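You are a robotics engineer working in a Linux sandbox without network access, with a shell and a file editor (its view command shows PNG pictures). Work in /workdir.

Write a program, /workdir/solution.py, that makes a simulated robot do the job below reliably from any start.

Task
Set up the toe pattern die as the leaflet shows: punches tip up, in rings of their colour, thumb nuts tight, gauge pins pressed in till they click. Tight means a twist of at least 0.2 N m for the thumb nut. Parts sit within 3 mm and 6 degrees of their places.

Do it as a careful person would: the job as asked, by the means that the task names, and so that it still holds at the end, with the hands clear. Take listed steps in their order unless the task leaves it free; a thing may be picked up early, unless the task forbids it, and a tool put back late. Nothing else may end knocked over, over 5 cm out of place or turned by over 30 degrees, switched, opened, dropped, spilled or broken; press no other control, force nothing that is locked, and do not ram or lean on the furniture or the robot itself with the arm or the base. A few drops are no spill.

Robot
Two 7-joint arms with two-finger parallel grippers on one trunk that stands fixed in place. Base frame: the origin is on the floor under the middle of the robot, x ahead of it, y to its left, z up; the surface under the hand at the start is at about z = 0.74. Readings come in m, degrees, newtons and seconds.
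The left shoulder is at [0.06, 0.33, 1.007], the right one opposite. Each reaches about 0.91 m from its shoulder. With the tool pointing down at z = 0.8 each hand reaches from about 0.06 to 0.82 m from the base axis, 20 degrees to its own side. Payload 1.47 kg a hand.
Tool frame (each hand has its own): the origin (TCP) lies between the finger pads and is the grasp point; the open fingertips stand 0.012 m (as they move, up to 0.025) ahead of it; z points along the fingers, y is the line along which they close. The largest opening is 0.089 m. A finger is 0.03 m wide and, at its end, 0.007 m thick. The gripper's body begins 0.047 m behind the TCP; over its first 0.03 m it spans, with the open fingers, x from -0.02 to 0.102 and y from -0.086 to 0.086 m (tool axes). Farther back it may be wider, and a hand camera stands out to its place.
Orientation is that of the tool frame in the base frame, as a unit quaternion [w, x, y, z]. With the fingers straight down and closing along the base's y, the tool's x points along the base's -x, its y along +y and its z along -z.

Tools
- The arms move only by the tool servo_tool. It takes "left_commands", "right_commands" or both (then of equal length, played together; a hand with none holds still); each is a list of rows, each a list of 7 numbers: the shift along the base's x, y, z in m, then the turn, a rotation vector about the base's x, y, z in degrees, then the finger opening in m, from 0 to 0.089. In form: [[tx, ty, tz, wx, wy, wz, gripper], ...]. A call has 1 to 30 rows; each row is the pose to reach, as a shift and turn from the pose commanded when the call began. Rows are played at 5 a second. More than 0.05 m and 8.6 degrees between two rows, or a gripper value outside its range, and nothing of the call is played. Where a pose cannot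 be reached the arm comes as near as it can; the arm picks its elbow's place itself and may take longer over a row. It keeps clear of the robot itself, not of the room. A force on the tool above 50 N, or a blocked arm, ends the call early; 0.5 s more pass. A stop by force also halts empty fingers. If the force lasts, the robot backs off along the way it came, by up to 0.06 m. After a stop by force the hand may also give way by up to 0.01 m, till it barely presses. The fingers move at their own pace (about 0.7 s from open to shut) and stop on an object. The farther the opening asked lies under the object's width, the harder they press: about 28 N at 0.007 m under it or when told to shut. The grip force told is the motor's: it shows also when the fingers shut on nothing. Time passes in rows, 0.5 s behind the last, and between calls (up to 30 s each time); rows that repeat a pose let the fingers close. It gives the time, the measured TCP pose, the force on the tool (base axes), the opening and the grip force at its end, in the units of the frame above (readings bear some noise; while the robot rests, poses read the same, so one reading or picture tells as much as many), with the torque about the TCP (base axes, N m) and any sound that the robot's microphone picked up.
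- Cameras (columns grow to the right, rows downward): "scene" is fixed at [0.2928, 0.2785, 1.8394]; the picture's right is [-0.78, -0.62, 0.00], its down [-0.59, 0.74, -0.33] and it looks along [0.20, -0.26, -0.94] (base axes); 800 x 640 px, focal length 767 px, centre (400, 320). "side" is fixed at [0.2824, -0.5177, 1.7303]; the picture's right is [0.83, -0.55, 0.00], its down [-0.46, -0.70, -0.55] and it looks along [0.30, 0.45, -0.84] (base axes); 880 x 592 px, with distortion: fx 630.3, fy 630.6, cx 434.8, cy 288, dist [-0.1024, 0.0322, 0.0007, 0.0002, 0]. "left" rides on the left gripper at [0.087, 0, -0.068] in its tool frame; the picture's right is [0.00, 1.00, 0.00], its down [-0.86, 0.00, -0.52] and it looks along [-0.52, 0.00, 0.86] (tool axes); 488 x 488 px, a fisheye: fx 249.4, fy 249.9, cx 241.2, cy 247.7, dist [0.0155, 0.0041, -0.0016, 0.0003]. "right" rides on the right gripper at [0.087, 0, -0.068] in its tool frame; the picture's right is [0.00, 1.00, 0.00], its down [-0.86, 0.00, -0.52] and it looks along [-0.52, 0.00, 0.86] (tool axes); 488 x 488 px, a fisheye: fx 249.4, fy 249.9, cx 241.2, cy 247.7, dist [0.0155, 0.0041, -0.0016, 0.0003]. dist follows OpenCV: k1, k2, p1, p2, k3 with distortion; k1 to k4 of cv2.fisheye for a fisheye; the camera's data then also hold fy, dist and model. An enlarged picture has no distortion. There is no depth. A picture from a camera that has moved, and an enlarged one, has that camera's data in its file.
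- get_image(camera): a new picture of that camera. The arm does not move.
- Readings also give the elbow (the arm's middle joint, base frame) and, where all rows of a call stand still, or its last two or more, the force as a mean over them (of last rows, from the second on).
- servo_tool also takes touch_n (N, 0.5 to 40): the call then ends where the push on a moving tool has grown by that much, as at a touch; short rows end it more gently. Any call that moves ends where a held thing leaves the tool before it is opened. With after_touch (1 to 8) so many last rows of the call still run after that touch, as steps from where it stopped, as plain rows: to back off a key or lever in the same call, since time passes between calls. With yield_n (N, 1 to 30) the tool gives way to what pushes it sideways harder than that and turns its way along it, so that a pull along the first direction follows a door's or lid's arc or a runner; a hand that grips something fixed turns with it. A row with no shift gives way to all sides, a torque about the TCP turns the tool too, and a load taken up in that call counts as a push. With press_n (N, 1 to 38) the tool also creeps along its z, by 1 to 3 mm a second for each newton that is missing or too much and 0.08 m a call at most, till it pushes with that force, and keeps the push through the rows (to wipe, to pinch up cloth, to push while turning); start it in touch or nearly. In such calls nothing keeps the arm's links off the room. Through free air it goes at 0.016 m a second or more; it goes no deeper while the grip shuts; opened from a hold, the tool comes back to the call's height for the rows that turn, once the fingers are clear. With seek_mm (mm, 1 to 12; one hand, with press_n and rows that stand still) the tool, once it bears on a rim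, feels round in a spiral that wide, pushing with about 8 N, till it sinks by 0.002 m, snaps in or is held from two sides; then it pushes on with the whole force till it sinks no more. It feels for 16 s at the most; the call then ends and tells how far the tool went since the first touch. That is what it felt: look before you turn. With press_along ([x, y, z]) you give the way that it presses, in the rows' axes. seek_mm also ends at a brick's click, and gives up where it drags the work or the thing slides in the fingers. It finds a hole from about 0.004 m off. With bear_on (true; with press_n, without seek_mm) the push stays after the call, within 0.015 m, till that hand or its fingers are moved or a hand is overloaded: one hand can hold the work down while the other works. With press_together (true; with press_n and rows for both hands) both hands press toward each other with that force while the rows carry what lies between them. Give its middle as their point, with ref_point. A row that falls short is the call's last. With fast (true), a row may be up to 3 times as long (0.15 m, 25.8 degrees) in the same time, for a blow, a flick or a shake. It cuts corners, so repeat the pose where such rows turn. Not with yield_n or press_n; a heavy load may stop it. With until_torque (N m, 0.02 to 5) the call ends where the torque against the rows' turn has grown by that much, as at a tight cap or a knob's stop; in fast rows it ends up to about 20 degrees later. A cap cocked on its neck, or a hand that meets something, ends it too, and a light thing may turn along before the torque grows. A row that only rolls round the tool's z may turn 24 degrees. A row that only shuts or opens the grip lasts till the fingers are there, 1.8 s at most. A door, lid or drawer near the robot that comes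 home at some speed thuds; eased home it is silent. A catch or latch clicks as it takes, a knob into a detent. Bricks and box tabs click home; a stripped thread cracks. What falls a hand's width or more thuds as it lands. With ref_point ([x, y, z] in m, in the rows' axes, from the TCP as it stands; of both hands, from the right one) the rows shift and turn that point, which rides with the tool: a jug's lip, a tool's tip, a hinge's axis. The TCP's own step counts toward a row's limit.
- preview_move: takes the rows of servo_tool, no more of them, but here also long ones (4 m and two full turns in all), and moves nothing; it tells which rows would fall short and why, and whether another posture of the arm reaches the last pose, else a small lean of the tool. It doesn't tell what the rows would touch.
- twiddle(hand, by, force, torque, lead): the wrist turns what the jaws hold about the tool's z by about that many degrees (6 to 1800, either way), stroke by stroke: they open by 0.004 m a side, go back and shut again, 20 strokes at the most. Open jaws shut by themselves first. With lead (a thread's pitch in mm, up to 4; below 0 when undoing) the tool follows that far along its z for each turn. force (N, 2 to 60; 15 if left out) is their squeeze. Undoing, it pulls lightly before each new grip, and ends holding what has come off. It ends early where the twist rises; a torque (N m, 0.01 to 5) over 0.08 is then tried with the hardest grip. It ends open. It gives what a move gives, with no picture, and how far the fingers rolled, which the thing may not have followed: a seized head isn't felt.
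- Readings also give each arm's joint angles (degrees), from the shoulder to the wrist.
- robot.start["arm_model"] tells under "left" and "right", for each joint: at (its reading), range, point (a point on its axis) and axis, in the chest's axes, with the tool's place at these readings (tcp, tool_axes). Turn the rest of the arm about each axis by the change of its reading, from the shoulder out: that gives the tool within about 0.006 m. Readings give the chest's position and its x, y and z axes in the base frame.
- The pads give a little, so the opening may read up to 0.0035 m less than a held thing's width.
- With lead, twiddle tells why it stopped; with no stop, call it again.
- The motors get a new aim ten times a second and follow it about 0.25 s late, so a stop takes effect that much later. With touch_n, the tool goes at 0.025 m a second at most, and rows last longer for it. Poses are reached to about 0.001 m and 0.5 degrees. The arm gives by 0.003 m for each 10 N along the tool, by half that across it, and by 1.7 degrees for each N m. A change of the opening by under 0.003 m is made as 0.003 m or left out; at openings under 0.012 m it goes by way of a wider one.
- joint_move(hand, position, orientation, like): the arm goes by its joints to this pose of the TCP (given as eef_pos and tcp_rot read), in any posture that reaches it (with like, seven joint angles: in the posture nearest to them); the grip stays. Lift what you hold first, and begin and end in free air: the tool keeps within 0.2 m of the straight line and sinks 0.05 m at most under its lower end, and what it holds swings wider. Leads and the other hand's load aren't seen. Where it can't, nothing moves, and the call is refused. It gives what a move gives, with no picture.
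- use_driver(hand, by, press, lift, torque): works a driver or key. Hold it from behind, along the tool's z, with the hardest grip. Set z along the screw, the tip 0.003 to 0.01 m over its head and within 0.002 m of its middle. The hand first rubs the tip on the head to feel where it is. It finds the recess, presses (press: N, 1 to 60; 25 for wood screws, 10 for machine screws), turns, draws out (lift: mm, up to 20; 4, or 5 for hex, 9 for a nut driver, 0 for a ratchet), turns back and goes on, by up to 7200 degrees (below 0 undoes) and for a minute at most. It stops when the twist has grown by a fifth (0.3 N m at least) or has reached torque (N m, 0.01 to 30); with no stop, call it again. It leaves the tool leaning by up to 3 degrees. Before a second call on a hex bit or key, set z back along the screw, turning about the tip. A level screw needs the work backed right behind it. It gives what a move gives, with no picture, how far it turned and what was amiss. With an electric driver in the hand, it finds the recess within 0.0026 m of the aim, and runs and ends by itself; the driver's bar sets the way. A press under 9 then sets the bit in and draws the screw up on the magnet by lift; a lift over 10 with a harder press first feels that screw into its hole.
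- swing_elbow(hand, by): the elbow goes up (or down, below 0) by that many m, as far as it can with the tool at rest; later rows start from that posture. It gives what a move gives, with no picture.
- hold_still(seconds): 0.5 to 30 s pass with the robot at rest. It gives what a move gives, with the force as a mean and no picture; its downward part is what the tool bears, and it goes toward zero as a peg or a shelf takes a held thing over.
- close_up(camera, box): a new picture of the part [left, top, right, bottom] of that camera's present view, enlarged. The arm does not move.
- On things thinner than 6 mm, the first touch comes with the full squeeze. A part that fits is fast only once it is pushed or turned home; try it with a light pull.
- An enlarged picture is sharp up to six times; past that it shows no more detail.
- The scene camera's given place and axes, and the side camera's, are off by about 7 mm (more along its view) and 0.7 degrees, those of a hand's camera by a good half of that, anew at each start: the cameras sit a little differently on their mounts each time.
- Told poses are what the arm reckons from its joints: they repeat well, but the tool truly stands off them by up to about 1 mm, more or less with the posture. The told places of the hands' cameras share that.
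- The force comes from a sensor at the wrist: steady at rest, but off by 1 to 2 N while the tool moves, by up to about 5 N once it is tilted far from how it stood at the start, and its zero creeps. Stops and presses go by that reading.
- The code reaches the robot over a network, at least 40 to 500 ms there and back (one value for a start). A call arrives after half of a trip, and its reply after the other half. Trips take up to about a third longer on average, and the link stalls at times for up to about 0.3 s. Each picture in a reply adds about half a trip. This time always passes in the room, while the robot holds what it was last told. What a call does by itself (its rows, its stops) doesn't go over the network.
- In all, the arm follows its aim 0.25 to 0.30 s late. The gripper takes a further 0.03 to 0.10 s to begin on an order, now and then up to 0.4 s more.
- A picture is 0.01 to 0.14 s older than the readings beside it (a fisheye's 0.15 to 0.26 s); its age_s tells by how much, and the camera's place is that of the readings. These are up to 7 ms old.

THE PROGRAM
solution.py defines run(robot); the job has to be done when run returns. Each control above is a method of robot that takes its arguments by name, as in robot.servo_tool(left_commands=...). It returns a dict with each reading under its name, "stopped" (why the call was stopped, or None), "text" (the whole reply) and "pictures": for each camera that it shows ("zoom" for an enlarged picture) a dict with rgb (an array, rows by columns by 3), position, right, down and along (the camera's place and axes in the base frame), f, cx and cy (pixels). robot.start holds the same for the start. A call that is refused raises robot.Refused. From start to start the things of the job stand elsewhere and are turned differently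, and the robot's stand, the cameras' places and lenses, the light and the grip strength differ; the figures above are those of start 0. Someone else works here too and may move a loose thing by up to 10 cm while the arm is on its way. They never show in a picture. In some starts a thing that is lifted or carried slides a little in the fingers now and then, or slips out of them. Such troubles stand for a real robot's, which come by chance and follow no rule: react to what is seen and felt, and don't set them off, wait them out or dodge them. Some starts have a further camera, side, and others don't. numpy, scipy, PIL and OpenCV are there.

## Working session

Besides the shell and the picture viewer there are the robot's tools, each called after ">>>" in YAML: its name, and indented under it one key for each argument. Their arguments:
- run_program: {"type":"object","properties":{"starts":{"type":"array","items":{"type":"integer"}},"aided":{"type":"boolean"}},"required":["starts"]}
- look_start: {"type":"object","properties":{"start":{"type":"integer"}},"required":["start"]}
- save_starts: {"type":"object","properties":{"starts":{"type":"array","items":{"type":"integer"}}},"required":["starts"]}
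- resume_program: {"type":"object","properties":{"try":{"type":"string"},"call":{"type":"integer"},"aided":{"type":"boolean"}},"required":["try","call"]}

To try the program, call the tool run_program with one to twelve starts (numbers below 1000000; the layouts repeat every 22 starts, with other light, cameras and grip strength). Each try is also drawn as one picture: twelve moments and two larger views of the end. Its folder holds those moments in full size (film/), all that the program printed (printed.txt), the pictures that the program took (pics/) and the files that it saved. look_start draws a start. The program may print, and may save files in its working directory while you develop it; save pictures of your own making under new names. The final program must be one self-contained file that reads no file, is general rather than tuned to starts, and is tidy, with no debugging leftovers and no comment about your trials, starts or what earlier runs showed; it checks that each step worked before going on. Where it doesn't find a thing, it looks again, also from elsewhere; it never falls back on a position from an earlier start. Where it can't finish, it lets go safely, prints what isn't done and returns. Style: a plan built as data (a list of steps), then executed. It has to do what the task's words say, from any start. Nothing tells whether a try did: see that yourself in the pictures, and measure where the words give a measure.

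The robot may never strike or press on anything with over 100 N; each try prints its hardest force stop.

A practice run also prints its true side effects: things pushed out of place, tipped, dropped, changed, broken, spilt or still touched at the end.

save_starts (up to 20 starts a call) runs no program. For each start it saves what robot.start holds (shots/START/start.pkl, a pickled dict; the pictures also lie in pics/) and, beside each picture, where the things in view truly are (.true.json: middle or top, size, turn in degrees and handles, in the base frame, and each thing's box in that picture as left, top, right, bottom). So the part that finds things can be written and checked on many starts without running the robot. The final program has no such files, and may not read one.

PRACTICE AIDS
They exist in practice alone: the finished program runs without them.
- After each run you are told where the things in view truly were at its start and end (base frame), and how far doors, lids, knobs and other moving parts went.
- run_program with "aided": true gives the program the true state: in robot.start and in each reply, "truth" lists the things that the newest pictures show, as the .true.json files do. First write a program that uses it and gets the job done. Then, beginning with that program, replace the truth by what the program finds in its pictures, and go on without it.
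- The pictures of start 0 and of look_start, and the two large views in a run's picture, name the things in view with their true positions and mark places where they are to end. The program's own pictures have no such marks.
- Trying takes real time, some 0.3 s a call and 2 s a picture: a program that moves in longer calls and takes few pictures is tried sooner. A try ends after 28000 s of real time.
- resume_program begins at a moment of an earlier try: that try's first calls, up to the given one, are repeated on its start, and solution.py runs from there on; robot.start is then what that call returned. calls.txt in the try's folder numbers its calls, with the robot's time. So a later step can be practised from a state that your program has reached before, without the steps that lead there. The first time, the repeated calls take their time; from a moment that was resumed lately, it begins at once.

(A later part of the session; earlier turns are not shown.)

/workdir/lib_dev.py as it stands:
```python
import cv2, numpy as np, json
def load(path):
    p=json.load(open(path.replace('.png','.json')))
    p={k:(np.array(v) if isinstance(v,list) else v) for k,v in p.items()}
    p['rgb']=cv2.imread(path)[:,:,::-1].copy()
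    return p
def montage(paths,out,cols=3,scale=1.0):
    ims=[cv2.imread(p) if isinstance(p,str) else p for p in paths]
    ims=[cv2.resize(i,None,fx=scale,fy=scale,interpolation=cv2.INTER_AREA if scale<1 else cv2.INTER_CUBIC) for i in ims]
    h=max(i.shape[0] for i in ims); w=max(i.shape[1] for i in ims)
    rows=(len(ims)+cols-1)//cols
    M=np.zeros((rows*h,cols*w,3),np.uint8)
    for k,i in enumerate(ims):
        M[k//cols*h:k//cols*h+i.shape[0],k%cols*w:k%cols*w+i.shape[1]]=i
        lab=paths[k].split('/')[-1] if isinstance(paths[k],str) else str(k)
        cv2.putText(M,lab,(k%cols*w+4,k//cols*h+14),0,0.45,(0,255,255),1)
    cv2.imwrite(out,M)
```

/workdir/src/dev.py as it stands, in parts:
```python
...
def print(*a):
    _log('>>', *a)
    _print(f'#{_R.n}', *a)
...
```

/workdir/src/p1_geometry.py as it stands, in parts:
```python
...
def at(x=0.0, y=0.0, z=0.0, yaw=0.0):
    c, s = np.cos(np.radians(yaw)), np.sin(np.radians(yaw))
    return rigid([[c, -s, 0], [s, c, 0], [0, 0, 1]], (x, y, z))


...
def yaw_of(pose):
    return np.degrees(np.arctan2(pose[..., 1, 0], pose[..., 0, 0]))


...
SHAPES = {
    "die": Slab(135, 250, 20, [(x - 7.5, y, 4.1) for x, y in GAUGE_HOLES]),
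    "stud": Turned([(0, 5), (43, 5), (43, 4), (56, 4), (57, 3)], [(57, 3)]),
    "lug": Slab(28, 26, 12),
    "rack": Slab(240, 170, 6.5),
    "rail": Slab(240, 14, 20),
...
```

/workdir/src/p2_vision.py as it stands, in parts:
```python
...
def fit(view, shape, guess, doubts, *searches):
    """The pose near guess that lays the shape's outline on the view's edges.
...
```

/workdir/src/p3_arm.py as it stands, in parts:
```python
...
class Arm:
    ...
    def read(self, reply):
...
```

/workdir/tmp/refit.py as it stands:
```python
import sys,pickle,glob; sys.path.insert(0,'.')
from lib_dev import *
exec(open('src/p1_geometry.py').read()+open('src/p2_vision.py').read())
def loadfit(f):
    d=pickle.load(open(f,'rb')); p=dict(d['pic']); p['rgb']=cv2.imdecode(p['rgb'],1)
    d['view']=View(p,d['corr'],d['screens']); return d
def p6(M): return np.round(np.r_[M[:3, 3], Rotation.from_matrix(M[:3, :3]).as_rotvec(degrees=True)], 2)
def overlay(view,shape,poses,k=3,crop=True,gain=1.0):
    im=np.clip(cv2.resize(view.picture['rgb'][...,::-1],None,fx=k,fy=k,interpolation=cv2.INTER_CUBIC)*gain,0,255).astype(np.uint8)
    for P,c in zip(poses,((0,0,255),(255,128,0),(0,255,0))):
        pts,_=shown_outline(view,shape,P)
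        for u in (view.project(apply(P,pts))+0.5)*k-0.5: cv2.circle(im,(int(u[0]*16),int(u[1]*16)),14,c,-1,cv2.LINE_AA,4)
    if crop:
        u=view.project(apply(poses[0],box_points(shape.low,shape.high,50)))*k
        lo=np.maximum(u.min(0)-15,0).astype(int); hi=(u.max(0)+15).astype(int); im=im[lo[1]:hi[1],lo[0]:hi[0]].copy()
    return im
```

```bash
cd /workdir; export OMP_NUM_THREADS=1; cat > tmp/v4.py <<'E'
exec(open('tmp/refit.py').read())
for run in sys.argv[1:]:
    print(run)
    for f in sorted(glob.glob(f'runs/{run}/f*.pkl')):
        if not ('holder' in f or 'block' in f or '_die' in f): continue
        d=loadfit(f)
        if d['pic'].get('model') or int(f.split('/')[-1][1:5])<45 : continue
        if d['doubts'][3]!=0.2: continue
        v=d['view']; S=SHAPES[d['kind']]
        o=fit(v,S,d['out'][0],(3,3,3,2,2,2),(1,1,0,0,0,0))
        tool=d['screens'][0][0]; H=at(yaw=-yaw_of(tool))[:3,:3]
        n=H@o.pose[:3,2]
        print(f.split('/')[-1][:22],f'head {yaw_of(tool):5.0f} sup {d["out"][1]:.2f}->{o.support:.2f} z {d["out"][0][2,3]:.2f}->{o.pose[2,3]:.2f} tilt in heading frame',np.degrees(n[:2]).round(2))
    print(p6(d['corr']))
E
python3 tmp/v4.py 020_start43 020_start32 | head -90
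```

```text
020_start43
f0050_069_die.pkl head   -90 sup 0.98->0.96 z 740.75->740.77 tilt in heading frame [-0.51  0.6 ]
f0058_071_punch_holder head   -88 sup 0.85->0.85 z 759.96->759.96 tilt in heading frame [-0.08 -0.18]
f0073_074_punch_holder head   -88 sup 0.88->0.87 z 760.24->760.28 tilt in heading frame [-0.13 -0.33]
f0081_076_die.pkl head   -90 sup 0.97->0.98 z 739.99->739.99 tilt in heading frame [-0.07 -0.03]
f0090_078_block.pkl head     7 sup 0.84->0.84 z 740.24->740.17 tilt in heading frame [0.12 0.14]
f0099_083_punch_holder head    30 sup 0.96->0.96 z 764.45->764.47 tilt in heading frame [-0.04  0.24]
f0108_085_block.pkl head    -8 sup 0.91->0.91 z 740.02->740.05 tilt in heading frame [0.08 0.28]
f0117_090_punch_holder head    29 sup 0.90->0.90 z 764.63->764.67 tilt in heading frame [-0.18  0.24]
f0126_092_block.pkl head     7 sup 0.93->0.92 z 740.42->740.35 tilt in heading frame [0.14 0.27]
f0135_097_punch_holder head    29 sup 0.98->0.97 z 764.56->764.59 tilt in heading frame [-0.01  0.2 ]
f0143_099_block.pkl head    -8 sup 0.90->0.89 z 740.31->740.34 tilt in heading frame [0.15 0.18]
f0152_104_punch_holder head    30 sup 0.96->0.95 z 764.91->764.95 tilt in heading frame [-0.11  0.25]
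f0161_106_block.pkl head     7 sup 0.93->0.93 z 740.54->740.49 tilt in heading frame [0.18 0.16]
f0170_111_punch_holder head    30 sup 0.96->0.96 z 764.53->764.59 tilt in heading frame [-0.05  0.31]
f0179_113_block.pkl head     7 sup 0.89->0.91 z 740.34->740.27 tilt in heading frame [0.2  0.12]
f0188_118_punch_holder head    90 sup 0.93->0.90 z 765.33->765.50 tilt in heading frame [0.12 1.31]
f0197_120_block.pkl head     7 sup 0.94->0.94 z 740.55->740.44 tilt in heading frame [0.29 0.21]
f0206_125_punch_holder head    90 sup 0.98->0.98 z 764.46->764.52 tilt in heading frame [0.12 0.16]
f0214_127_block.pkl head    -8 sup 0.90->0.90 z 740.37->740.43 tilt in heading frame [0.1  0.26]
f0223_132_punch_holder head    29 sup 0.91->0.92 z 764.96->765.01 tilt in heading frame [-0.02  0.07]
f0232_134_block.pkl head    -8 sup 0.95->0.96 z 740.26->740.30 tilt in heading frame [0.14 0.16]
f0241_139_punch_holder head    74 sup 0.83->0.82 z 764.72->764.81 tilt in heading frame [-0.06 -0.  ]
f0250_141_block.pkl head     7 sup 0.95->0.95 z 740.56->740.46 tilt in heading frame [0.22 0.24]
f0259_146_punch_holder head    74 sup 0.97->0.96 z 765.02->765.07 tilt in heading frame [0.02 0.24]
f0268_148_block.pkl head     7 sup 0.97->0.97 z 740.64->740.65 tilt in heading frame [0.16 0.19]
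f0277_153_punch_holder head    30 sup 0.93->0.93 z 764.66->764.69 tilt in heading frame [-0.07  0.32]
f0294_157_die.pkl head    59 sup 0.89->0.86 z 740.41->740.46 tilt in heading frame [0.21 0.16]
f0310_161_die.pkl head    89 sup 0.98->0.98 z 740.06->740.13 tilt in heading frame [ 0.3  -0.17]
f0327_165_die.pkl head   -91 sup 0.76->0.94 z 740.14->743.65 tilt in heading frame [-0.71  0.86]
f0356_179_block.pkl head    -8 sup 0.92->0.92 z 740.42->740.43 tilt in heading frame [0.17 0.2 ]
f0366_197_die.pkl head    30 sup 0.94->0.95 z 740.85->741.00 tilt in heading frame [ 0.53 -0.03]
f0392_203_die.pkl head    30 sup 0.96->0.94 z 740.02->740.03 tilt in heading frame [0.07 0.24]
f0408_207_block.pkl head    -8 sup 0.96->0.96 z 740.39->740.56 tilt in heading frame [0.11 0.26]
f0417_210_die.pkl head    29 sup 0.92->0.89 z 740.47->740.48 tilt in heading frame [0.31 0.11]
f0431_212_block.pkl head     7 sup 0.99->0.99 z 740.76->740.76 tilt in heading frame [0.2  0.21]
f0440_215_die.pkl head    29 sup 0.58->0.55 z 740.34->740.43 tilt in heading frame [ 0.22 -0.09]
[ 0.55 -1.84 -8.08  0.07 -0.29  0.39]
020_start32
f0055_069_die.pkl head   -90 sup 0.97->0.95 z 739.91->739.91 tilt in heading frame [-0.05  0.38]
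f0063_071_punch_holder head   -73 sup 0.89->0.89 z 760.38->760.43 tilt in heading frame [-0.04  0.12]
f0071_073_die.pkl head   -90 sup 0.91->0.96 z 739.46->738.95 tilt in heading frame [-0.43  1.09]
f0080_075_block.pkl head    -1 sup 0.83->0.81 z 740.44->740.53 tilt in heading frame [-0.14  0.28]
f0089_080_punch_holder head    30 sup 0.66->0.69 z 764.90->764.99 tilt in heading frame [-0.39  0.23]
f0098_082_block.pkl head    13 sup 0.92->0.91 z 740.67->740.79 tilt in heading frame [-0.08 -0.01]
f0107_087_punch_holder head    30 sup 0.62->0.66 z 765.03->765.19 tilt in heading frame [-0.66  0.16]
f0116_089_block.pkl head    -2 sup 0.91->0.90 z 740.66->740.89 tilt in heading frame [-0.15  0.29]
f0125_094_punch_holder head    15 sup 0.66->0.69 z 764.81->764.80 tilt in heading frame [-0.83  0.16]
f0134_096_block.pkl head    -2 sup 0.83->0.80 z 740.53->740.60 tilt in heading frame [0.12 0.15]
f0143_101_punch_holder head    30 sup 0.69->0.71 z 764.80->764.92 tilt in heading frame [-0.44  0.27]
f0152_103_block.pkl head    13 sup 0.84->0.80 z 740.78->740.68 tilt in heading frame [-0.1   0.29]
f0161_108_punch_holder head    30 sup 0.70->0.71 z 764.65->764.65 tilt in heading frame [-0.48  0.34]
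f0170_110_block.pkl head    13 sup 0.92->0.92 z 740.88->740.99 tilt in heading frame [-0.08 -0.11]
f0179_115_punch_holder head    90 sup 0.69->0.68 z 765.08->763.71 tilt in heading frame [-1.69 -0.15]
f0187_117_block.pkl head    -2 sup 0.95->0.92 z 740.75->740.93 tilt in heading frame [-0.1   0.32]
f0196_122_punch_holder head    89 sup 0.83->0.80 z 765.08->765.37 tilt in heading frame [-0.05  0.09]
f0218_145_block.pkl head    13 sup 0.91->0.90 z 740.53->740.53 tilt in heading frame [0.05 0.26]
f0220_161_block.pkl head    13 sup 0.96->0.95 z 740.77->740.85 tilt in heading frame [-0.03  0.06]
f0230_171_block.pkl head    13 sup 0.91->0.91 z 740.65->740.71 tilt in heading frame [0.01 0.13]
f0240_181_block.pkl head    -2 sup 0.95->0.94 z 740.59->740.73 tilt in heading frame [-0.11  0.17]
f0250_191_block.pkl head    -2 sup 0.96->0.94 z 740.63->740.85 tilt in heading frame [-0.22  0.27]
f0260_201_block.pkl head    13 sup 0.90->0.86 z 740.68->740.70 tilt in heading frame [-0.04  0.37]
f0269_206_punch_holder head    89 sup 0.82->0.81 z 764.98->765.24 tilt in heading frame [0.06 0.38]
f0276_208_block.pkl head    13 sup 0.96->0.97 z 740.56->740.58 tilt in heading frame [0.06 0.27]
f0302_231_block.pkl head    13 sup 0.90->0.90 z 740.52->740.61 tilt in heading frame [-0.04  0.33]
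f0304_247_block.pkl head    13 sup 0.95->0.95 z 740.87->740.92 tilt in heading frame [0.07 0.04]
f0314_257_block.pkl head    -2 sup 0.94->0.94 z 740.62->740.76 tilt in heading frame [-0.21  0.2 ]
f0324_267_block.pkl head    -2 sup 0.97->0.96 z 740.68->740.84 tilt in heading frame [-0.07  0.3 ]
f0334_277_block.pkl head    -2 sup 0.90->0.90 z 740.69->740.79 tilt in heading frame [-0.01  0.46]
f0343_282_punch_holder head    89 sup 0.83->0.79 z 765.01->765.37 tilt in heading frame [0.11 0.02]
f0350_284_block.pkl head    -2 sup 0.98->0.98 z 740.68->740.77 tilt in heading frame [-0.12  0.24]
f0372_309_block.pkl head    13 sup 0.91->0.91 z 740.55->740.60 tilt in heading frame [0.04 0.23]
f0374_325_block.pkl head    13 sup 0.95->0.96 z 740.97->741.04 tilt in heading frame [-0.    0.05]
f0384_335_block.pkl head    13 sup 0.90->0.90 z 740.76->740.87 tilt in heading frame [-0.07  0.06]
f0394_345_block.pkl head    -2 sup 0.95->0.95 z 740.88->740.97 tilt in heading frame [-0.07  0.2 ]
f0404_355_block.pkl head    -2 sup 0.97->0.95 z 740.74->740.86 tilt in heading frame [-0.02  0.35]
f0413_360_punch_holder head    90 sup 0.82->0.80 z 765.04->765.27 tilt in heading frame [0.03 0.25]
f0420_362_block.pkl head    13 sup 0.99->0.98 z 740.59->740.62 tilt in heading frame [-0.04  0.06]
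[-1.65 -0.06 -9.69 -0.16 -0.07  0.36]
```

```bash
cd /workdir; python3 - <<'E'
import glob
from lib_dev import *
fs=[glob.glob(f'runs/{p}*.jpg')[0] for p in ['020_start43/f0440_215','020_start43/f0417_210','020_start30/f0405_*die','020_start23/f0440_*die','020_start32/f0107_087','020_start43/f0327_165']]
montage(fs,'tmp/a.png',3,1.0)
E
```

```text
(no output)
```

View /workdir/tmp/a.png

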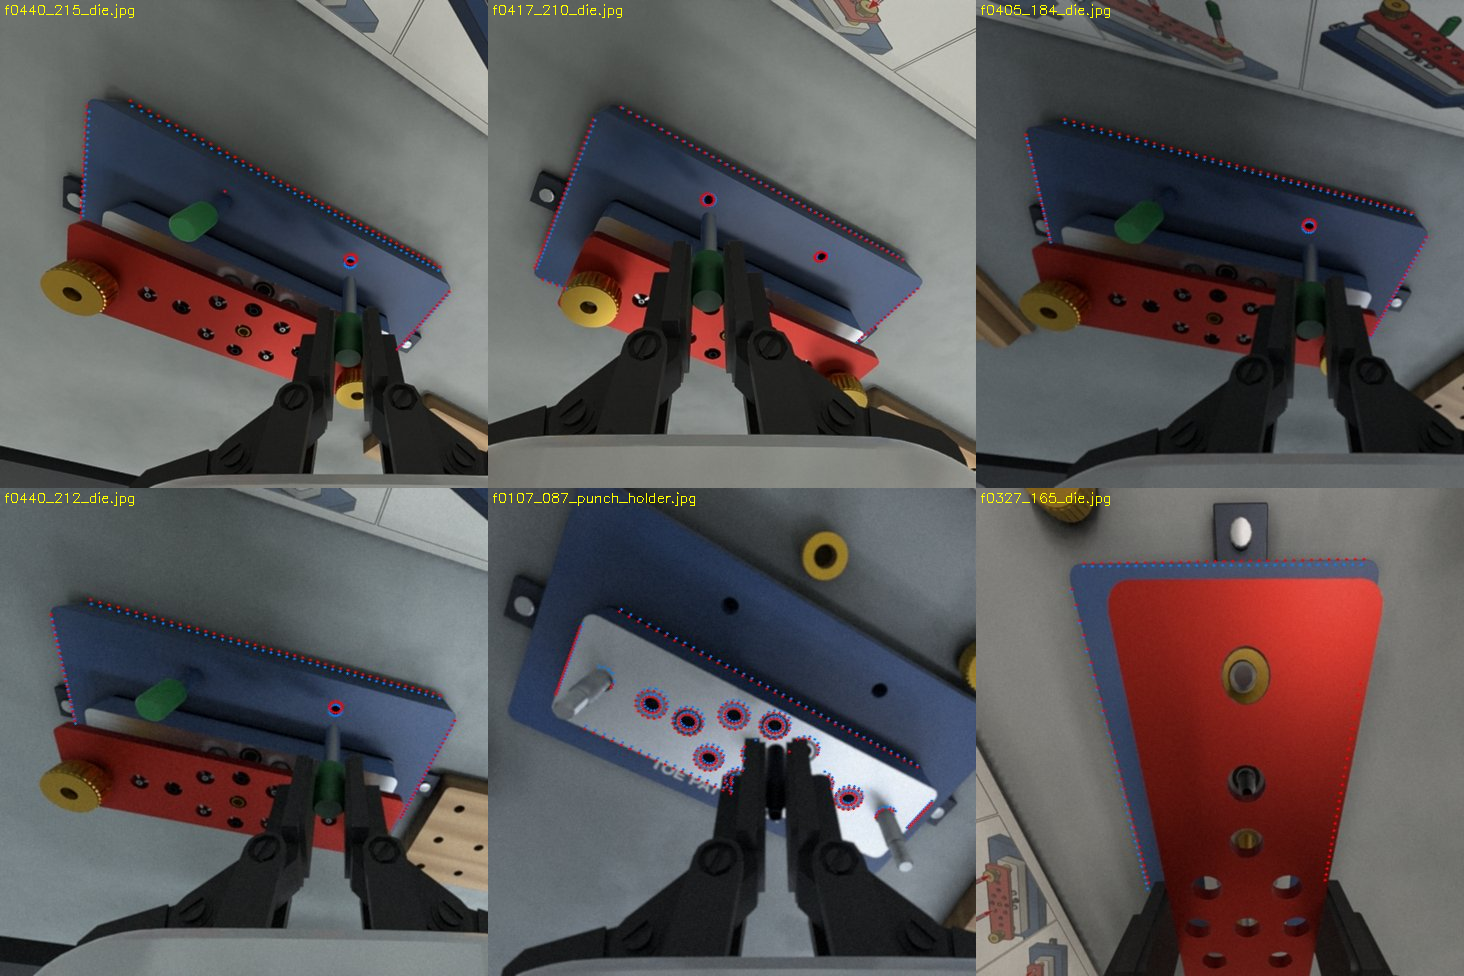

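```bash
cd /workdir; export OMP_NUM_THREADS=1; cat > tmp/v5.py <<'E'
exec(open('tmp/refit.py').read())
import copy
for run in sys.argv[1:]:
    R={}
    for f in sorted(glob.glob(f'runs/{run}/f*.pkl')):
        if not ('holder' in f or '_die' in f): continue
        d=loadfit(f)
        if d['pic'].get('model'): continue
        v=d['view']; S=copy.copy(SHAPES[d['kind']]); S.dim_sides=True
        o=fit(v,S,d['guess'],d['doubts'],*d['searches'])
        key=(d['kind'],d['doubts'])
        R.setdefault(key,[]).append([d['out'][1],o.support,d['out'][0][2,3]-d['guess'][2,3],o.pose[2,3]-d['guess'][2,3],np.linalg.norm((o.pose-d['out'][0])[:2,3])])
    for k,r in R.items():
        r=np.array(r); print(run[-7:],k[0][:5],k[1],len(r),'sup',r[:,0].mean().round(2),r[:,0].min().round(2),'->',r[:,1].mean().round(2),r[:,1].min().round(2),'dz',r[:,2].mean().round(2),r[:,2].std().round(2),'->',r[:,3].mean().round(2),r[:,3].std().round(2),'shift',r[:,4].mean().round(2),r[:,4].max().round(2))
E
python3 tmp/v5.py 020_start{43,32,30,23,25,33} | grep -v "(1, 3, 2\|(0.7"
```

```text
start43 die (10, 10, 5, 1, 1, 2) 16 sup 0.96 0.91 -> 0.95 0.89 dz 0.63 5.35 -> 0.73 5.29 shift 0.08 0.61
start43 die (2, 2, 0.5, 0.2, 0.2, 1) 9 sup 0.89 0.58 -> 0.95 0.77 dz 0.34 0.3 -> 0.4 0.39 shift 0.41 2.39
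start43 punch (5, 5, 0.3, 0.2, 0.2, 3) 2 sup 0.86 0.85 -> 0.86 0.84 dz 0.1 0.14 -> 0.11 0.14 shift 0.01 0.01
start43 punch (2, 2, 0.5, 0.2, 0.2, 1) 11 sup 0.94 0.83 -> 0.96 0.93 dz 0.75 0.26 -> 0.78 0.24 shift 0.06 0.2
start32 die (10, 10, 5, 1, 1, 2) 16 sup 0.93 0.78 -> 0.9 0.64 dz -2.98 3.52 -> -2.69 3.54 shift 0.31 1.9
start32 die (2, 2, 0.5, 0.2, 0.2, 1) 2 sup 0.94 0.91 -> 0.93 0.91 dz -0.31 0.23 -> -0.32 0.22 shift 0.01 0.01
start32 punch (5, 5, 0.3, 0.2, 0.2, 3) 1 sup 0.89 0.89 -> 0.89 0.89 dz 0.38 0.0 -> 0.38 0.0 shift 0.0 0.0
start32 punch (2, 2, 0.5, 0.2, 0.2, 1) 10 sup 0.73 0.62 -> 0.72 0.61 dz 0.94 0.14 -> 1.01 0.15 shift 0.28 2.0
start30 die (10, 10, 5, 1, 1, 2) 16 sup 0.96 0.93 -> 0.95 0.92 dz -3.41 3.62 -> -3.34 3.63 shift 0.09 0.37
start30 die (2, 2, 0.5, 0.2, 0.2, 1) 9 sup 0.91 0.56 -> 0.94 0.74 dz -0.12 0.2 -> -0.1 0.19 shift 0.36 2.05
start30 punch (5, 5, 0.3, 0.2, 0.2, 3) 1 sup 0.9 0.9 -> 0.9 0.9 dz 0.21 0.0 -> 0.22 0.0 shift 0.0 0.0
start30 punch (2, 2, 0.5, 0.2, 0.2, 1) 11 sup 0.8 0.72 -> 0.79 0.69 dz 0.37 0.12 -> 0.47 0.17 shift 0.15 0.4
start23 die (10, 10, 5, 1, 1, 2) 16 sup 0.97 0.93 -> 0.94 0.8 dz -1.41 2.54 -> -1.27 2.61 shift 0.21 1.55
start23 die (2, 2, 0.5, 0.2, 0.2, 1) 9 sup 0.91 0.59 -> 0.95 0.88 dz -0.09 0.13 -> -0.1 0.11 shift 0.26 2.04
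start23 punch (5, 5, 0.3, 0.2, 0.2, 3) 2 sup 0.97 0.97 -> 0.97 0.97 dz 0.32 0.08 -> 0.32 0.08 shift 0.0 0.0
start23 punch (2, 2, 0.5, 0.2, 0.2, 1) 11 sup 0.83 0.72 -> 0.85 0.8 dz 0.6 0.22 -> 0.65 0.17 shift 0.16 0.57
start25 die (10, 10, 5, 1, 1, 2) 16 sup 0.98 0.95 -> 0.95 0.88 dz 1.53 1.73 -> 1.67 1.74 shift 0.18 0.69
start25 die (2, 2, 0.5, 0.2, 0.2, 1) 8 sup 0.92 0.68 -> 0.94 0.85 dz -0.05 0.18 -> -0.08 0.17 shift 0.06 0.24
start25 punch (5, 5, 0.3, 0.2, 0.2, 3) 2 sup 0.81 0.8 -> 0.81 0.8 dz 0.28 0.06 -> 0.28 0.06 shift 0.0 0.01
start25 punch (2, 2, 0.5, 0.2, 0.2, 1) 9 sup 0.88 0.71 -> 0.9 0.72 dz 0.31 0.12 -> 0.38 0.12 shift 0.09 0.27
start33 die (10, 10, 5, 1, 1, 2) 16 sup 0.98 0.96 -> 0.94 0.73 dz -1.76 2.04 -> -1.44 2.18 shift 0.49 2.85
start33 die (2, 2, 0.5, 0.2, 0.2, 1) 2 sup 0.93 0.86 -> 0.93 0.86 dz -0.12 0.05 -> -0.12 0.05 shift 0.0 0.01
start33 punch (5, 5, 0.3, 0.2, 0.2, 3) 1 sup 0.97 0.97 -> 0.97 0.97 dz -0.1 0.0 -> -0.1 0.0 shift 0.0 0.0
start33 punch (2, 2, 0.5, 0.2, 0.2, 1) 11 sup 0.95 0.86 -> 0.96 0.87 dz 0.28 0.17 -> 0.33 0.17 shift 0.05 0.09
```

```bash
cd /workdir; for r in 23 27 32 35; do echo == $r; grep -n ">>" runs/020_start$r/log.txt | cut -c1-150; done; grep -B9 -m1 "fell short" runs/020_start23/log.txt | cut -c1-330;  grep -B12 -m1 "fell short" runs/020_start27/log.txt | cut -c1-330
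```

```text
== 23
791:>> Setback: the left arm fell short of its aim
1015:>> Setback: the gauge pin is not where it was put
1097:>> Setback: no gauge pin is in sight
1174:>> Setback: no gauge pin is in sight
1258:>> Setback: no gauge pin is in sight
1332:>> Setback: no gauge pin is in sight
1410:>> Setback: no gauge pin is in sight
1416:>> ENDED at step 19 t=1280
== 27
262:>> the medium punch slipped out of the fingers [587.0, -221.0, 815.0]
275:>> skipped 3
534:>> Setback: the small punch is not where it was put
753:>> Setback: the right arm fell short of its aim
787:>> Setback: the small punch is not where it was put
932:>> Setback: the right arm fell short of its aim
966:>> Setback: the small punch is not where it was put
1242:>> Setback: the right arm fell short of its aim
1270:>> Setback: the small punch stands too high
1280:>> ENDED at step 10 t=964
== 32
481:>> Setback: the small punch is not where it was put
701:>> Setback: the right arm fell short of its aim
735:>> Setback: the small punch is not where it was put
931:>> Setback: the right arm fell short of its aim
1156:>> Setback: the right arm fell short of its aim
1174:>> Setback: the right arm was stopped: stopped in row 1 (right hand): the force on the tool passed its limit at 50 N (the readings are from after
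1176:>> Setback: the left arm was stopped: stopped in row 2 (right hand): the force on the tool passed its limit at 50 N (the readings are from after 
1178:>> Setback: the left arm was stopped: stopped in row 3 (right hand): the force on the tool passed its limit at 50 N (the readings are from after 
1180:>> Setback: the left arm was stopped: stopped in row 2 (right hand): the force on the tool passed its limit at 50 N (the readings are from after 
1194:>> ENDED at step 8 t=793
== 35
301:>> the medium punch slipped out of the fingers [482.0, -222.0, 815.0]
314:>> skipped 4
437:>> Setback: the small punch is not where it was put
541:>> Setback: the right arm fell short of its aim
576:>> Setback: the small punch is not where it was put
686:>> Setback: the right arm fell short of its aim
815:>> Setback: the left arm fell short of its aim
940:>> Setback: the left arm fell short of its aim
943:>> Setback: there is no place to put the small punch down
944:>> Setback: there is no place to put the small punch down
945:>> Setback: there is no place to put the small punch down
946:>> Setback: there is no place to put the small punch down
947:>> Setback: there is no place to put the small punch down
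948:>> Setback: there is no place to put the small punch down
953:>> the small punch slipped out of the fingers [537.0, 281.0, 987.0]
955:>>  withdraw
  #364 t859 servo l 4  p[666.8, 22.3, 879.4] g41.1 F[0.1, 0.5, 0.5] j[10, 52, 31, 59, -25, 73, -146] ey0.26 
      aim err [0.0, 0.0, 0.0, 0.0, 0.0, 0.0]
  #365 close_up {'camera': 'left', 'box': [177, 197, 292, 316]}
    f0365_172_thumb_nut sup 0.88/118 at [666.63, 20.84, 803.55] yaw -0.35 d [-0.42, -1.5, -0.45, 0.11, -0.2, -0.0]
==== state 17 at call 365, real 898 s, cpu 45 s
  -- choose thumb nut at [776.6, 23.9, 740.0] left att [-30.0, 19.0, -0.0] cost 13.8  cpu 0.0
  #366 t862 servo l 20  p[694.0, 23.3, 878.0] g44.1 F[-0.2, -0.3, 0.8] j[19, 70, 24, 21, -18, 91, -113] ey0.21 ['left hand out of reach, approached as far as the arm can: row 8 (row 8: the arm is stretched; short by 0.007 m and 7.0 degrees)']
  #367 t864 servo l 7  p[709.1, 24.1, 843.7] g46.8 F[-7.2, 4.1, 29.6] j[16, 62, 18, 43, -11, 73, -93] ey0.23 
      aim err [0.0, 0.0, 0.0, 0.0, 0.0, 0.0]
>> Setback: the left arm fell short of its aim
      aim err [0.2, -0.3, -0.1, 0.0, -0.1, 0.2]
  #287 t608 servo r 3  p[621.1, -225.4, 895.9] g8.0 F[0.3, 0.0, -0.3] j[11, 22, -1, 98, 0, 58, -5] ey-0.30 
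      aim err [0.3, -0.0, -0.4, 0.0, -0.1, 0.2]
  #288 t612 servo r 12  p[681.4, -31.6, 855.1] g8.0 F[0.1, 0.2, -0.5] j[23, 52, 4, 56, -3, 70, -2] ey-0.22 
      aim err [-0.0, 0.1, -0.2, -0.1, 0.1, 0.0]
  #289 close_up {'camera': 'right', 'box': [177, 228, 301, 386]}
    f0289_216_small_punch sup 0.66/140 at [681.13, -32.6, 806.61] yaw 29.55 d [-0.23, -0.86, -0.2, 0.92, 0.36, -0.0]
  #290 close_up {'camera': 'right', 'box': [54, 133, 356, 341]}
    f0290_217_punch_holder sup 0.73/334 at [667.0, -12.04, 764.39] yaw -0.42 d [-0.01, -0.18, 0.39, -0.05, -0.08, -0.02]
  -- let_down target [680.85, -32.14, 764.43] drop 0.0 att [29.6, 0.3, -0.8] hold [-0.78, 0.93, 48.49, -177.76, -23.47, -0.61]
  #291 t615 servo r 5  p[684.2, -28.3, 849.6] g8.0 F[1.4, 1.0, 14.9] j[24, 52, 3, 59, -4, 67, -1] ey-0.22 
      aim err [0.0, 0.0, 0.0, 0.0, 0.0, 0.0]
>> Setback: the right arm fell short of its aim
```

```bash
cd /workdir; grep -h -B4 "slipped" runs/020_start{25,27,28,35}/log.txt runs/01[789]*/log.txt | grep -v "aim err" | cut -c1-420; ls runs/020_start25/pics | grep -v zoom | grep png | tr '\n' ' '
```

```text
  #138 t272 servo r 3  p[527.4, -284.5, 895.8] g8.1 F[0.3, 0.2, 0.3] j[15, 4, -9, 123, 1, 51, 0] ey-0.32 
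  #139 t274 servo r 17  p[557.3, -202.4, 895.2] g0.0 F[0.1, 0.4, 0.2] j[19, 12, -5, 113, 1, 53, 2] ey-0.30 ['heard: thud', 'stopped in row 5 (right hand): the held thing left the tool; the commanded pose is now the measured one']
>> the medium punch slipped out of the fingers [557.0, -202.0, 895.0]
--
  #186 t359 servo l 6 {'touch_n': 5} p[558.0, -122.2, 793.7] g20.3 F[0.0, 0.0, 0.2] j[24, 55, 28, 68, -26, 62, 15] ey0.20 
  #187 t361 servo l 3  p[558.1, -122.0, 793.8] g8.1 F[0.1, 0.0, 0.3] j[24, 55, 28, 68, -26, 62, 15] ey0.20 
  #188 t362 servo l 3  p[558.2, -122.8, 815.9] g0.0 F[0.2, -0.2, 0.0] j[24, 53, 29, 67, -25, 64, 14] ey0.20 ['stopped in row 3 (left hand): the held thing left the tool; the commanded pose is now the measured one']
>> the small punch slipped out of the fingers [558.0, -123.0, 816.0]
--
  #338 t637 servo r 3  p[671.8, -193.1, 772.2] g27.3 F[0.3, 0.3, 0.4] j[2, 37, 10, 104, -13, 24, 6] ey-0.31 
  #339 t638 servo r 3  p[672.0, -193.0, 794.2] g27.3 F[0.5, 0.4, -0.3] j[1, 34, 11, 104, -12, 26, 6] ey-0.31 
  #340 t640 servo r 3  p[672.2, -192.1, 880.7] g0.0 F[0.6, 0.3, 0.2] j[0, 26, 13, 102, -9, 37, 3] ey-0.32 ['stopped in row 3 (right hand): the held thing left the tool; the commanded pose is now the measured one']
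>> the thumb nut slipped out of the fingers [672.0, -192.0, 881.0]
--
  #91 t207 servo r 6 {'touch_n': 5} p[587.2, -220.3, 793.0] g19.8 F[0.2, 0.2, 0.0] j[-10, 27, 23, 114, -16, 39, 8] ey-0.34 
  #92 t209 servo r 3  p[587.2, -220.2, 793.2] g8.0 F[0.3, 0.4, -0.2] j[-10, 27, 23, 114, -16, 39, 8] ey-0.34 
  #93 t211 servo r 3  p[586.6, -220.6, 815.1] g0.0 F[0.0, 0.2, -0.2] j[-10, 25, 23, 113, -14, 42, 7] ey-0.34 ['stopped in row 3 (right hand): the held thing left the tool; the commanded pose is now the measured one']
>> the medium punch slipped out of the fingers [587.0, -221.0, 815.0]
--
  #43 t98 servo l 3  p[563.6, 223.6, 777.9] g56.0 F[0.0, -0.1, 0.0] j[6, 23, 4, 120, 2, 33, -59] ey0.31 
  #44 t100 servo l 3  p[564.7, 223.4, 802.9] g56.5 F[0.4, -0.4, 0.0] j[6, 20, 4, 120, 2, 36, -59] ey0.31 
  #45 t100 servo l 3  p[564.2, 223.5, 806.9] g0.0 F[0.0, -0.2, 0.3] j[6, 20, 4, 120, 2, 37, -59] ey0.31 ['stopped in row 1 (left hand): the held thing left the tool; the commanded pose is now the measured one']
>> the backing plate slipped out of the fingers [564.0, 224.0, 807.0]
--
  #112 t227 servo r 6 {'touch_n': 5} p[481.9, -222.5, 793.2] g20.0 F[0.1, 0.2, -0.3] j[-31, 15, 45, 135, -20, 34, 15] ey-0.36 
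  #113 t229 servo r 3  p[481.9, -222.7, 793.3] g8.0 F[0.0, -1.2, -0.4] j[-31, 15, 45, 135, -20, 34, 15] ey-0.36 
  #114 t230 servo r 3  p[482.1, -222.3, 815.2] g0.0 F[-0.1, 0.6, -0.7] j[-33, 11, 47, 135, -14, 37, 11] ey-0.35 ['stopped in row 3 (right hand): the held thing left the tool; the commanded pose is now the measured one']
>> the medium punch slipped out of the fingers [482.0, -222.0, 815.0]
--
==== state 7 at call 322, real 559 s, cpu 62 s
  #323 t570 servo l 1  p[616.8, 146.9, 896.8] g8.0 F[0.0, 0.4, 0.9] j[0, 26, 20, 94, -10, 60, -65] ey0.31 
  #324 t573 servo l 20  p[536.8, 281.1, 986.6] g0.0 F[0.0, 0.3, 0.9] j[-12, -10, 14, 129, 17, 45, -42] ey0.32 ['heard: thud', 'stopped in row 12 (left hand): the held thing left the tool; the commanded pose is now the measured one']
>> the small punch slipped out of the fingers [537.0, 281.0, 987.0]
--
  #170 t317 servo r 3  p[478.7, -443.1, 814.8] g8.0 F[-0.3, -0.4, -0.5] j[-71, 14, 55, 134, -18, 38, 17] ey-0.41 
  #171 t320 servo r 21  p[556.1, -328.7, 895.7] g0.0 F[0.0, -0.1, -0.4] j[-60, 21, 65, 116, -23, 56, -9] ey-0.42 ['stopped in row 9 (right hand): the held thing left the tool; the commanded pose is now the measured one']
>> Setback: the small punch slipped out of the fingers
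000_left.png 000_right.png 000_scene.png 000_side.png 017_left.png 018_right.png 048_left.png 049_right.png 173_left.png 174_right.png 228_left.png 230_right.png 389_left.png 390_right.png 
```

```bash
cd /workdir; python3 - <<'E'
from lib_dev import *
montage(['runs/020_start25/pics/%s.png'%n for n in ('173_left','174_right','389_left','390_right')],'tmp/a.png',2,1.4)
E
ls runs/020_start25/film
```

```text
00_0s.png
01_27s.png
02_74s.png
03_108s.png
04_137s.png
05_196s.png
06_251s.png
07_354s.png
08_439s.png
09_552s.png
10_866s.png
11_956s.png
```

View /workdir/tmp/a.png

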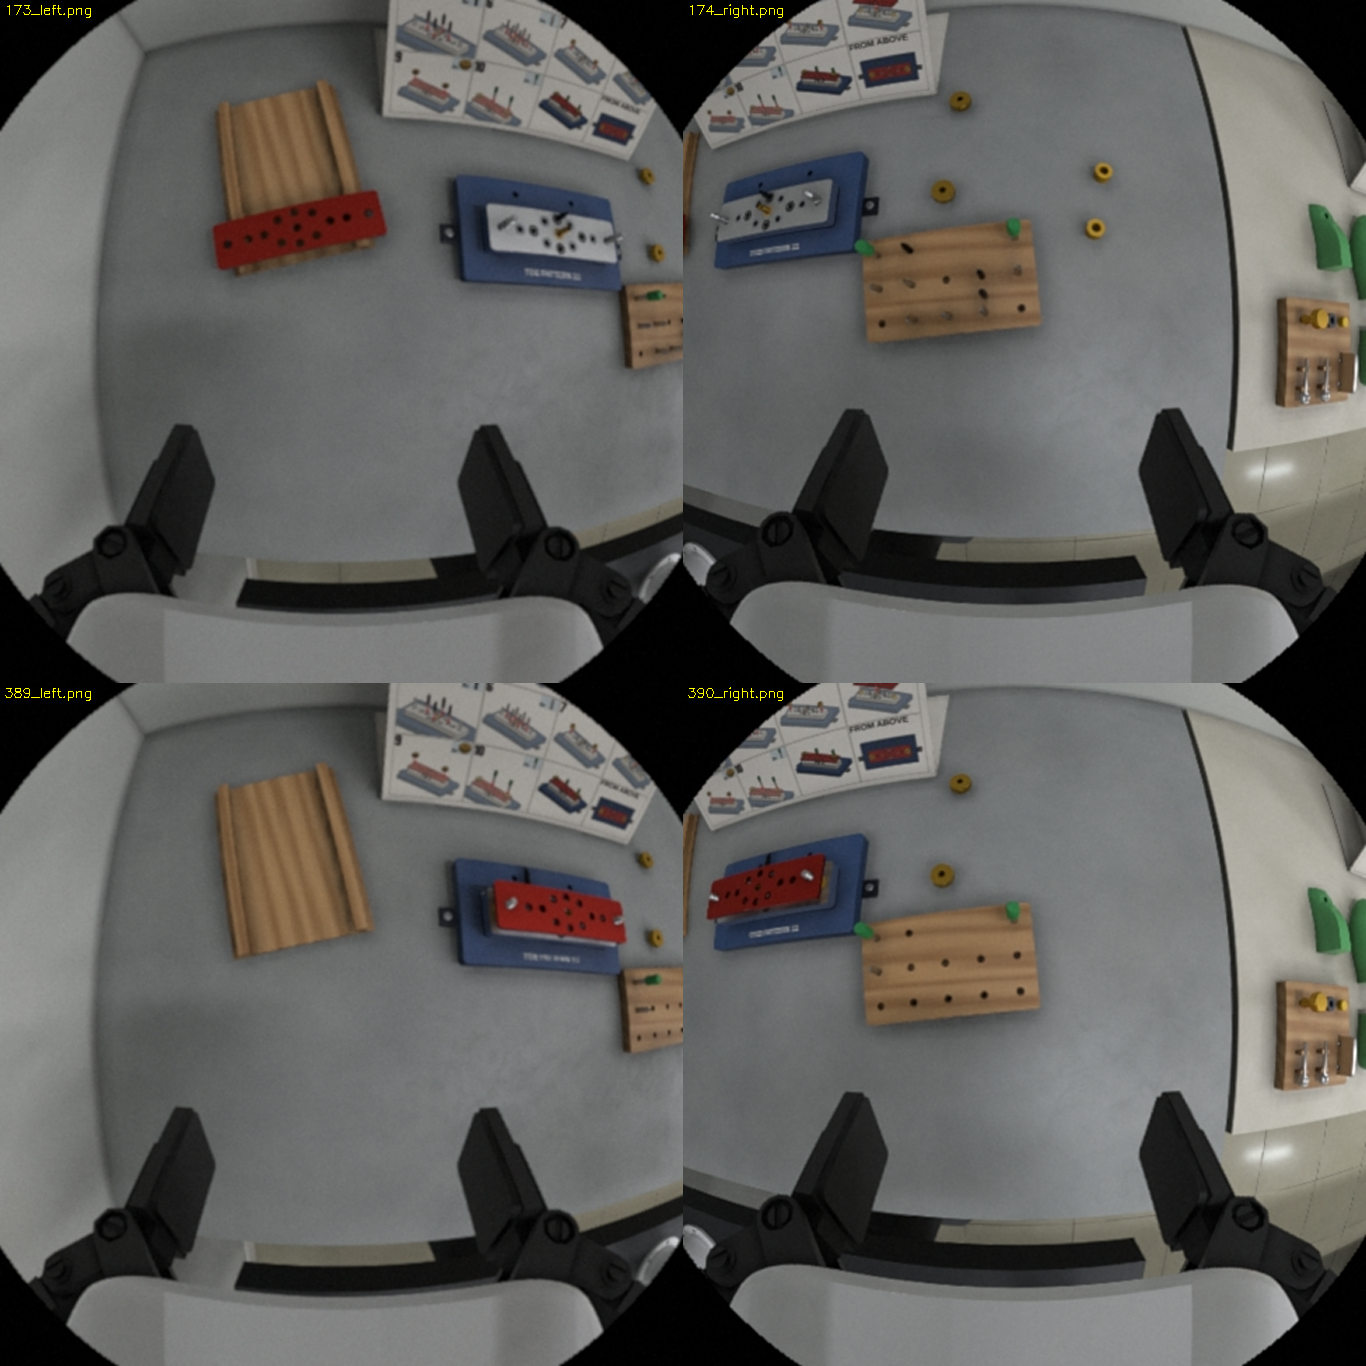

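```bash
cd /workdir; python3 - <<'E'
from lib_dev import *
a=cv2.imread('runs/020_start25/pics/174_right.png')[100:260,0:280]
b=cv2.imread('runs/020_start25/pics/230_right.png')[100:260,0:280]
c=cv2.imread('runs/020_start25/pics/173_left.png')[100:260,208:488]
d=cv2.imread('runs/020_start25/pics/228_left.png')[100:260,208:488]
montage([a,b,c,d],'tmp/a.png',2,2.6)
E
grep -E "choose|skipped" runs/020_start25/log.txt | cut -c1-100 | head -16
```

```text
  -- choose backing plate at [754.9, 373.0, 760.0] left att [-79.0, -0.0, 0.0] cost 11.7  cpu 0.1
  -- choose punch holder at [841.7, 389.7, 760.0] left att [-79.0, 0.0, 18.0] cost 28.9 STOPOVER [75
  -- choose punch holder at [755.0, 373.5, 760.4] left att [-79.0, 0.0, 0.0] cost 7.2  cpu 0.0
  -- choose large punch at [564.8, -201.5, 745.0] right att [20.0, 4.0, -0.0] cost 4.8  cpu 0.1
  -- choose medium punch at [517.8, -125.1, 745.0] left att [-40.0, -0.0, -0.0] cost 4.5  cpu 0.3
  -- choose medium punch at [533.0, -285.8, 745.0] right att [5.0, -0.0, -0.0] cost 3.5  cpu 0.4
>> skipped 4
  -- choose medium punch at [569.3, -241.3, 745.0] right att [5.0, 7.0, -0.0] cost 7.1  cpu 0.0
  -- choose medium punch at [601.2, -157.4, 745.0] right att [20.0, -0.0, -0.0] cost 2.9  cpu 0.0
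  -- choose small punch at [557.5, -120.7, 745.0] left att [-40.0, -0.0, -0.0] cost 7.7  cpu 1.3
>> skipped 7
  -- choose small punch at [521.8, -165.9, 745.0] right att [20.0, -0.0, -0.0] cost 6.6  cpu 0.8
  -- choose small punch at [528.5, -244.1, 745.0] right att [5.0, 11.0, -0.0] cost 10.6  cpu 0.4
  -- choose small punch at [525.2, -204.6, 745.0] right att [20.0, 4.0, -0.0] cost 10.5  cpu 1.3
  -- choose small punch at [572.1, -280.4, 745.0] right att [5.0, 2.0, -0.0] cost 4.7  cpu 0.1
  -- choose small punch at [561.4, -160.6, 745.0] right att [20.0, -0.0, -0.0] cost 4.1  cpu 0.3
```

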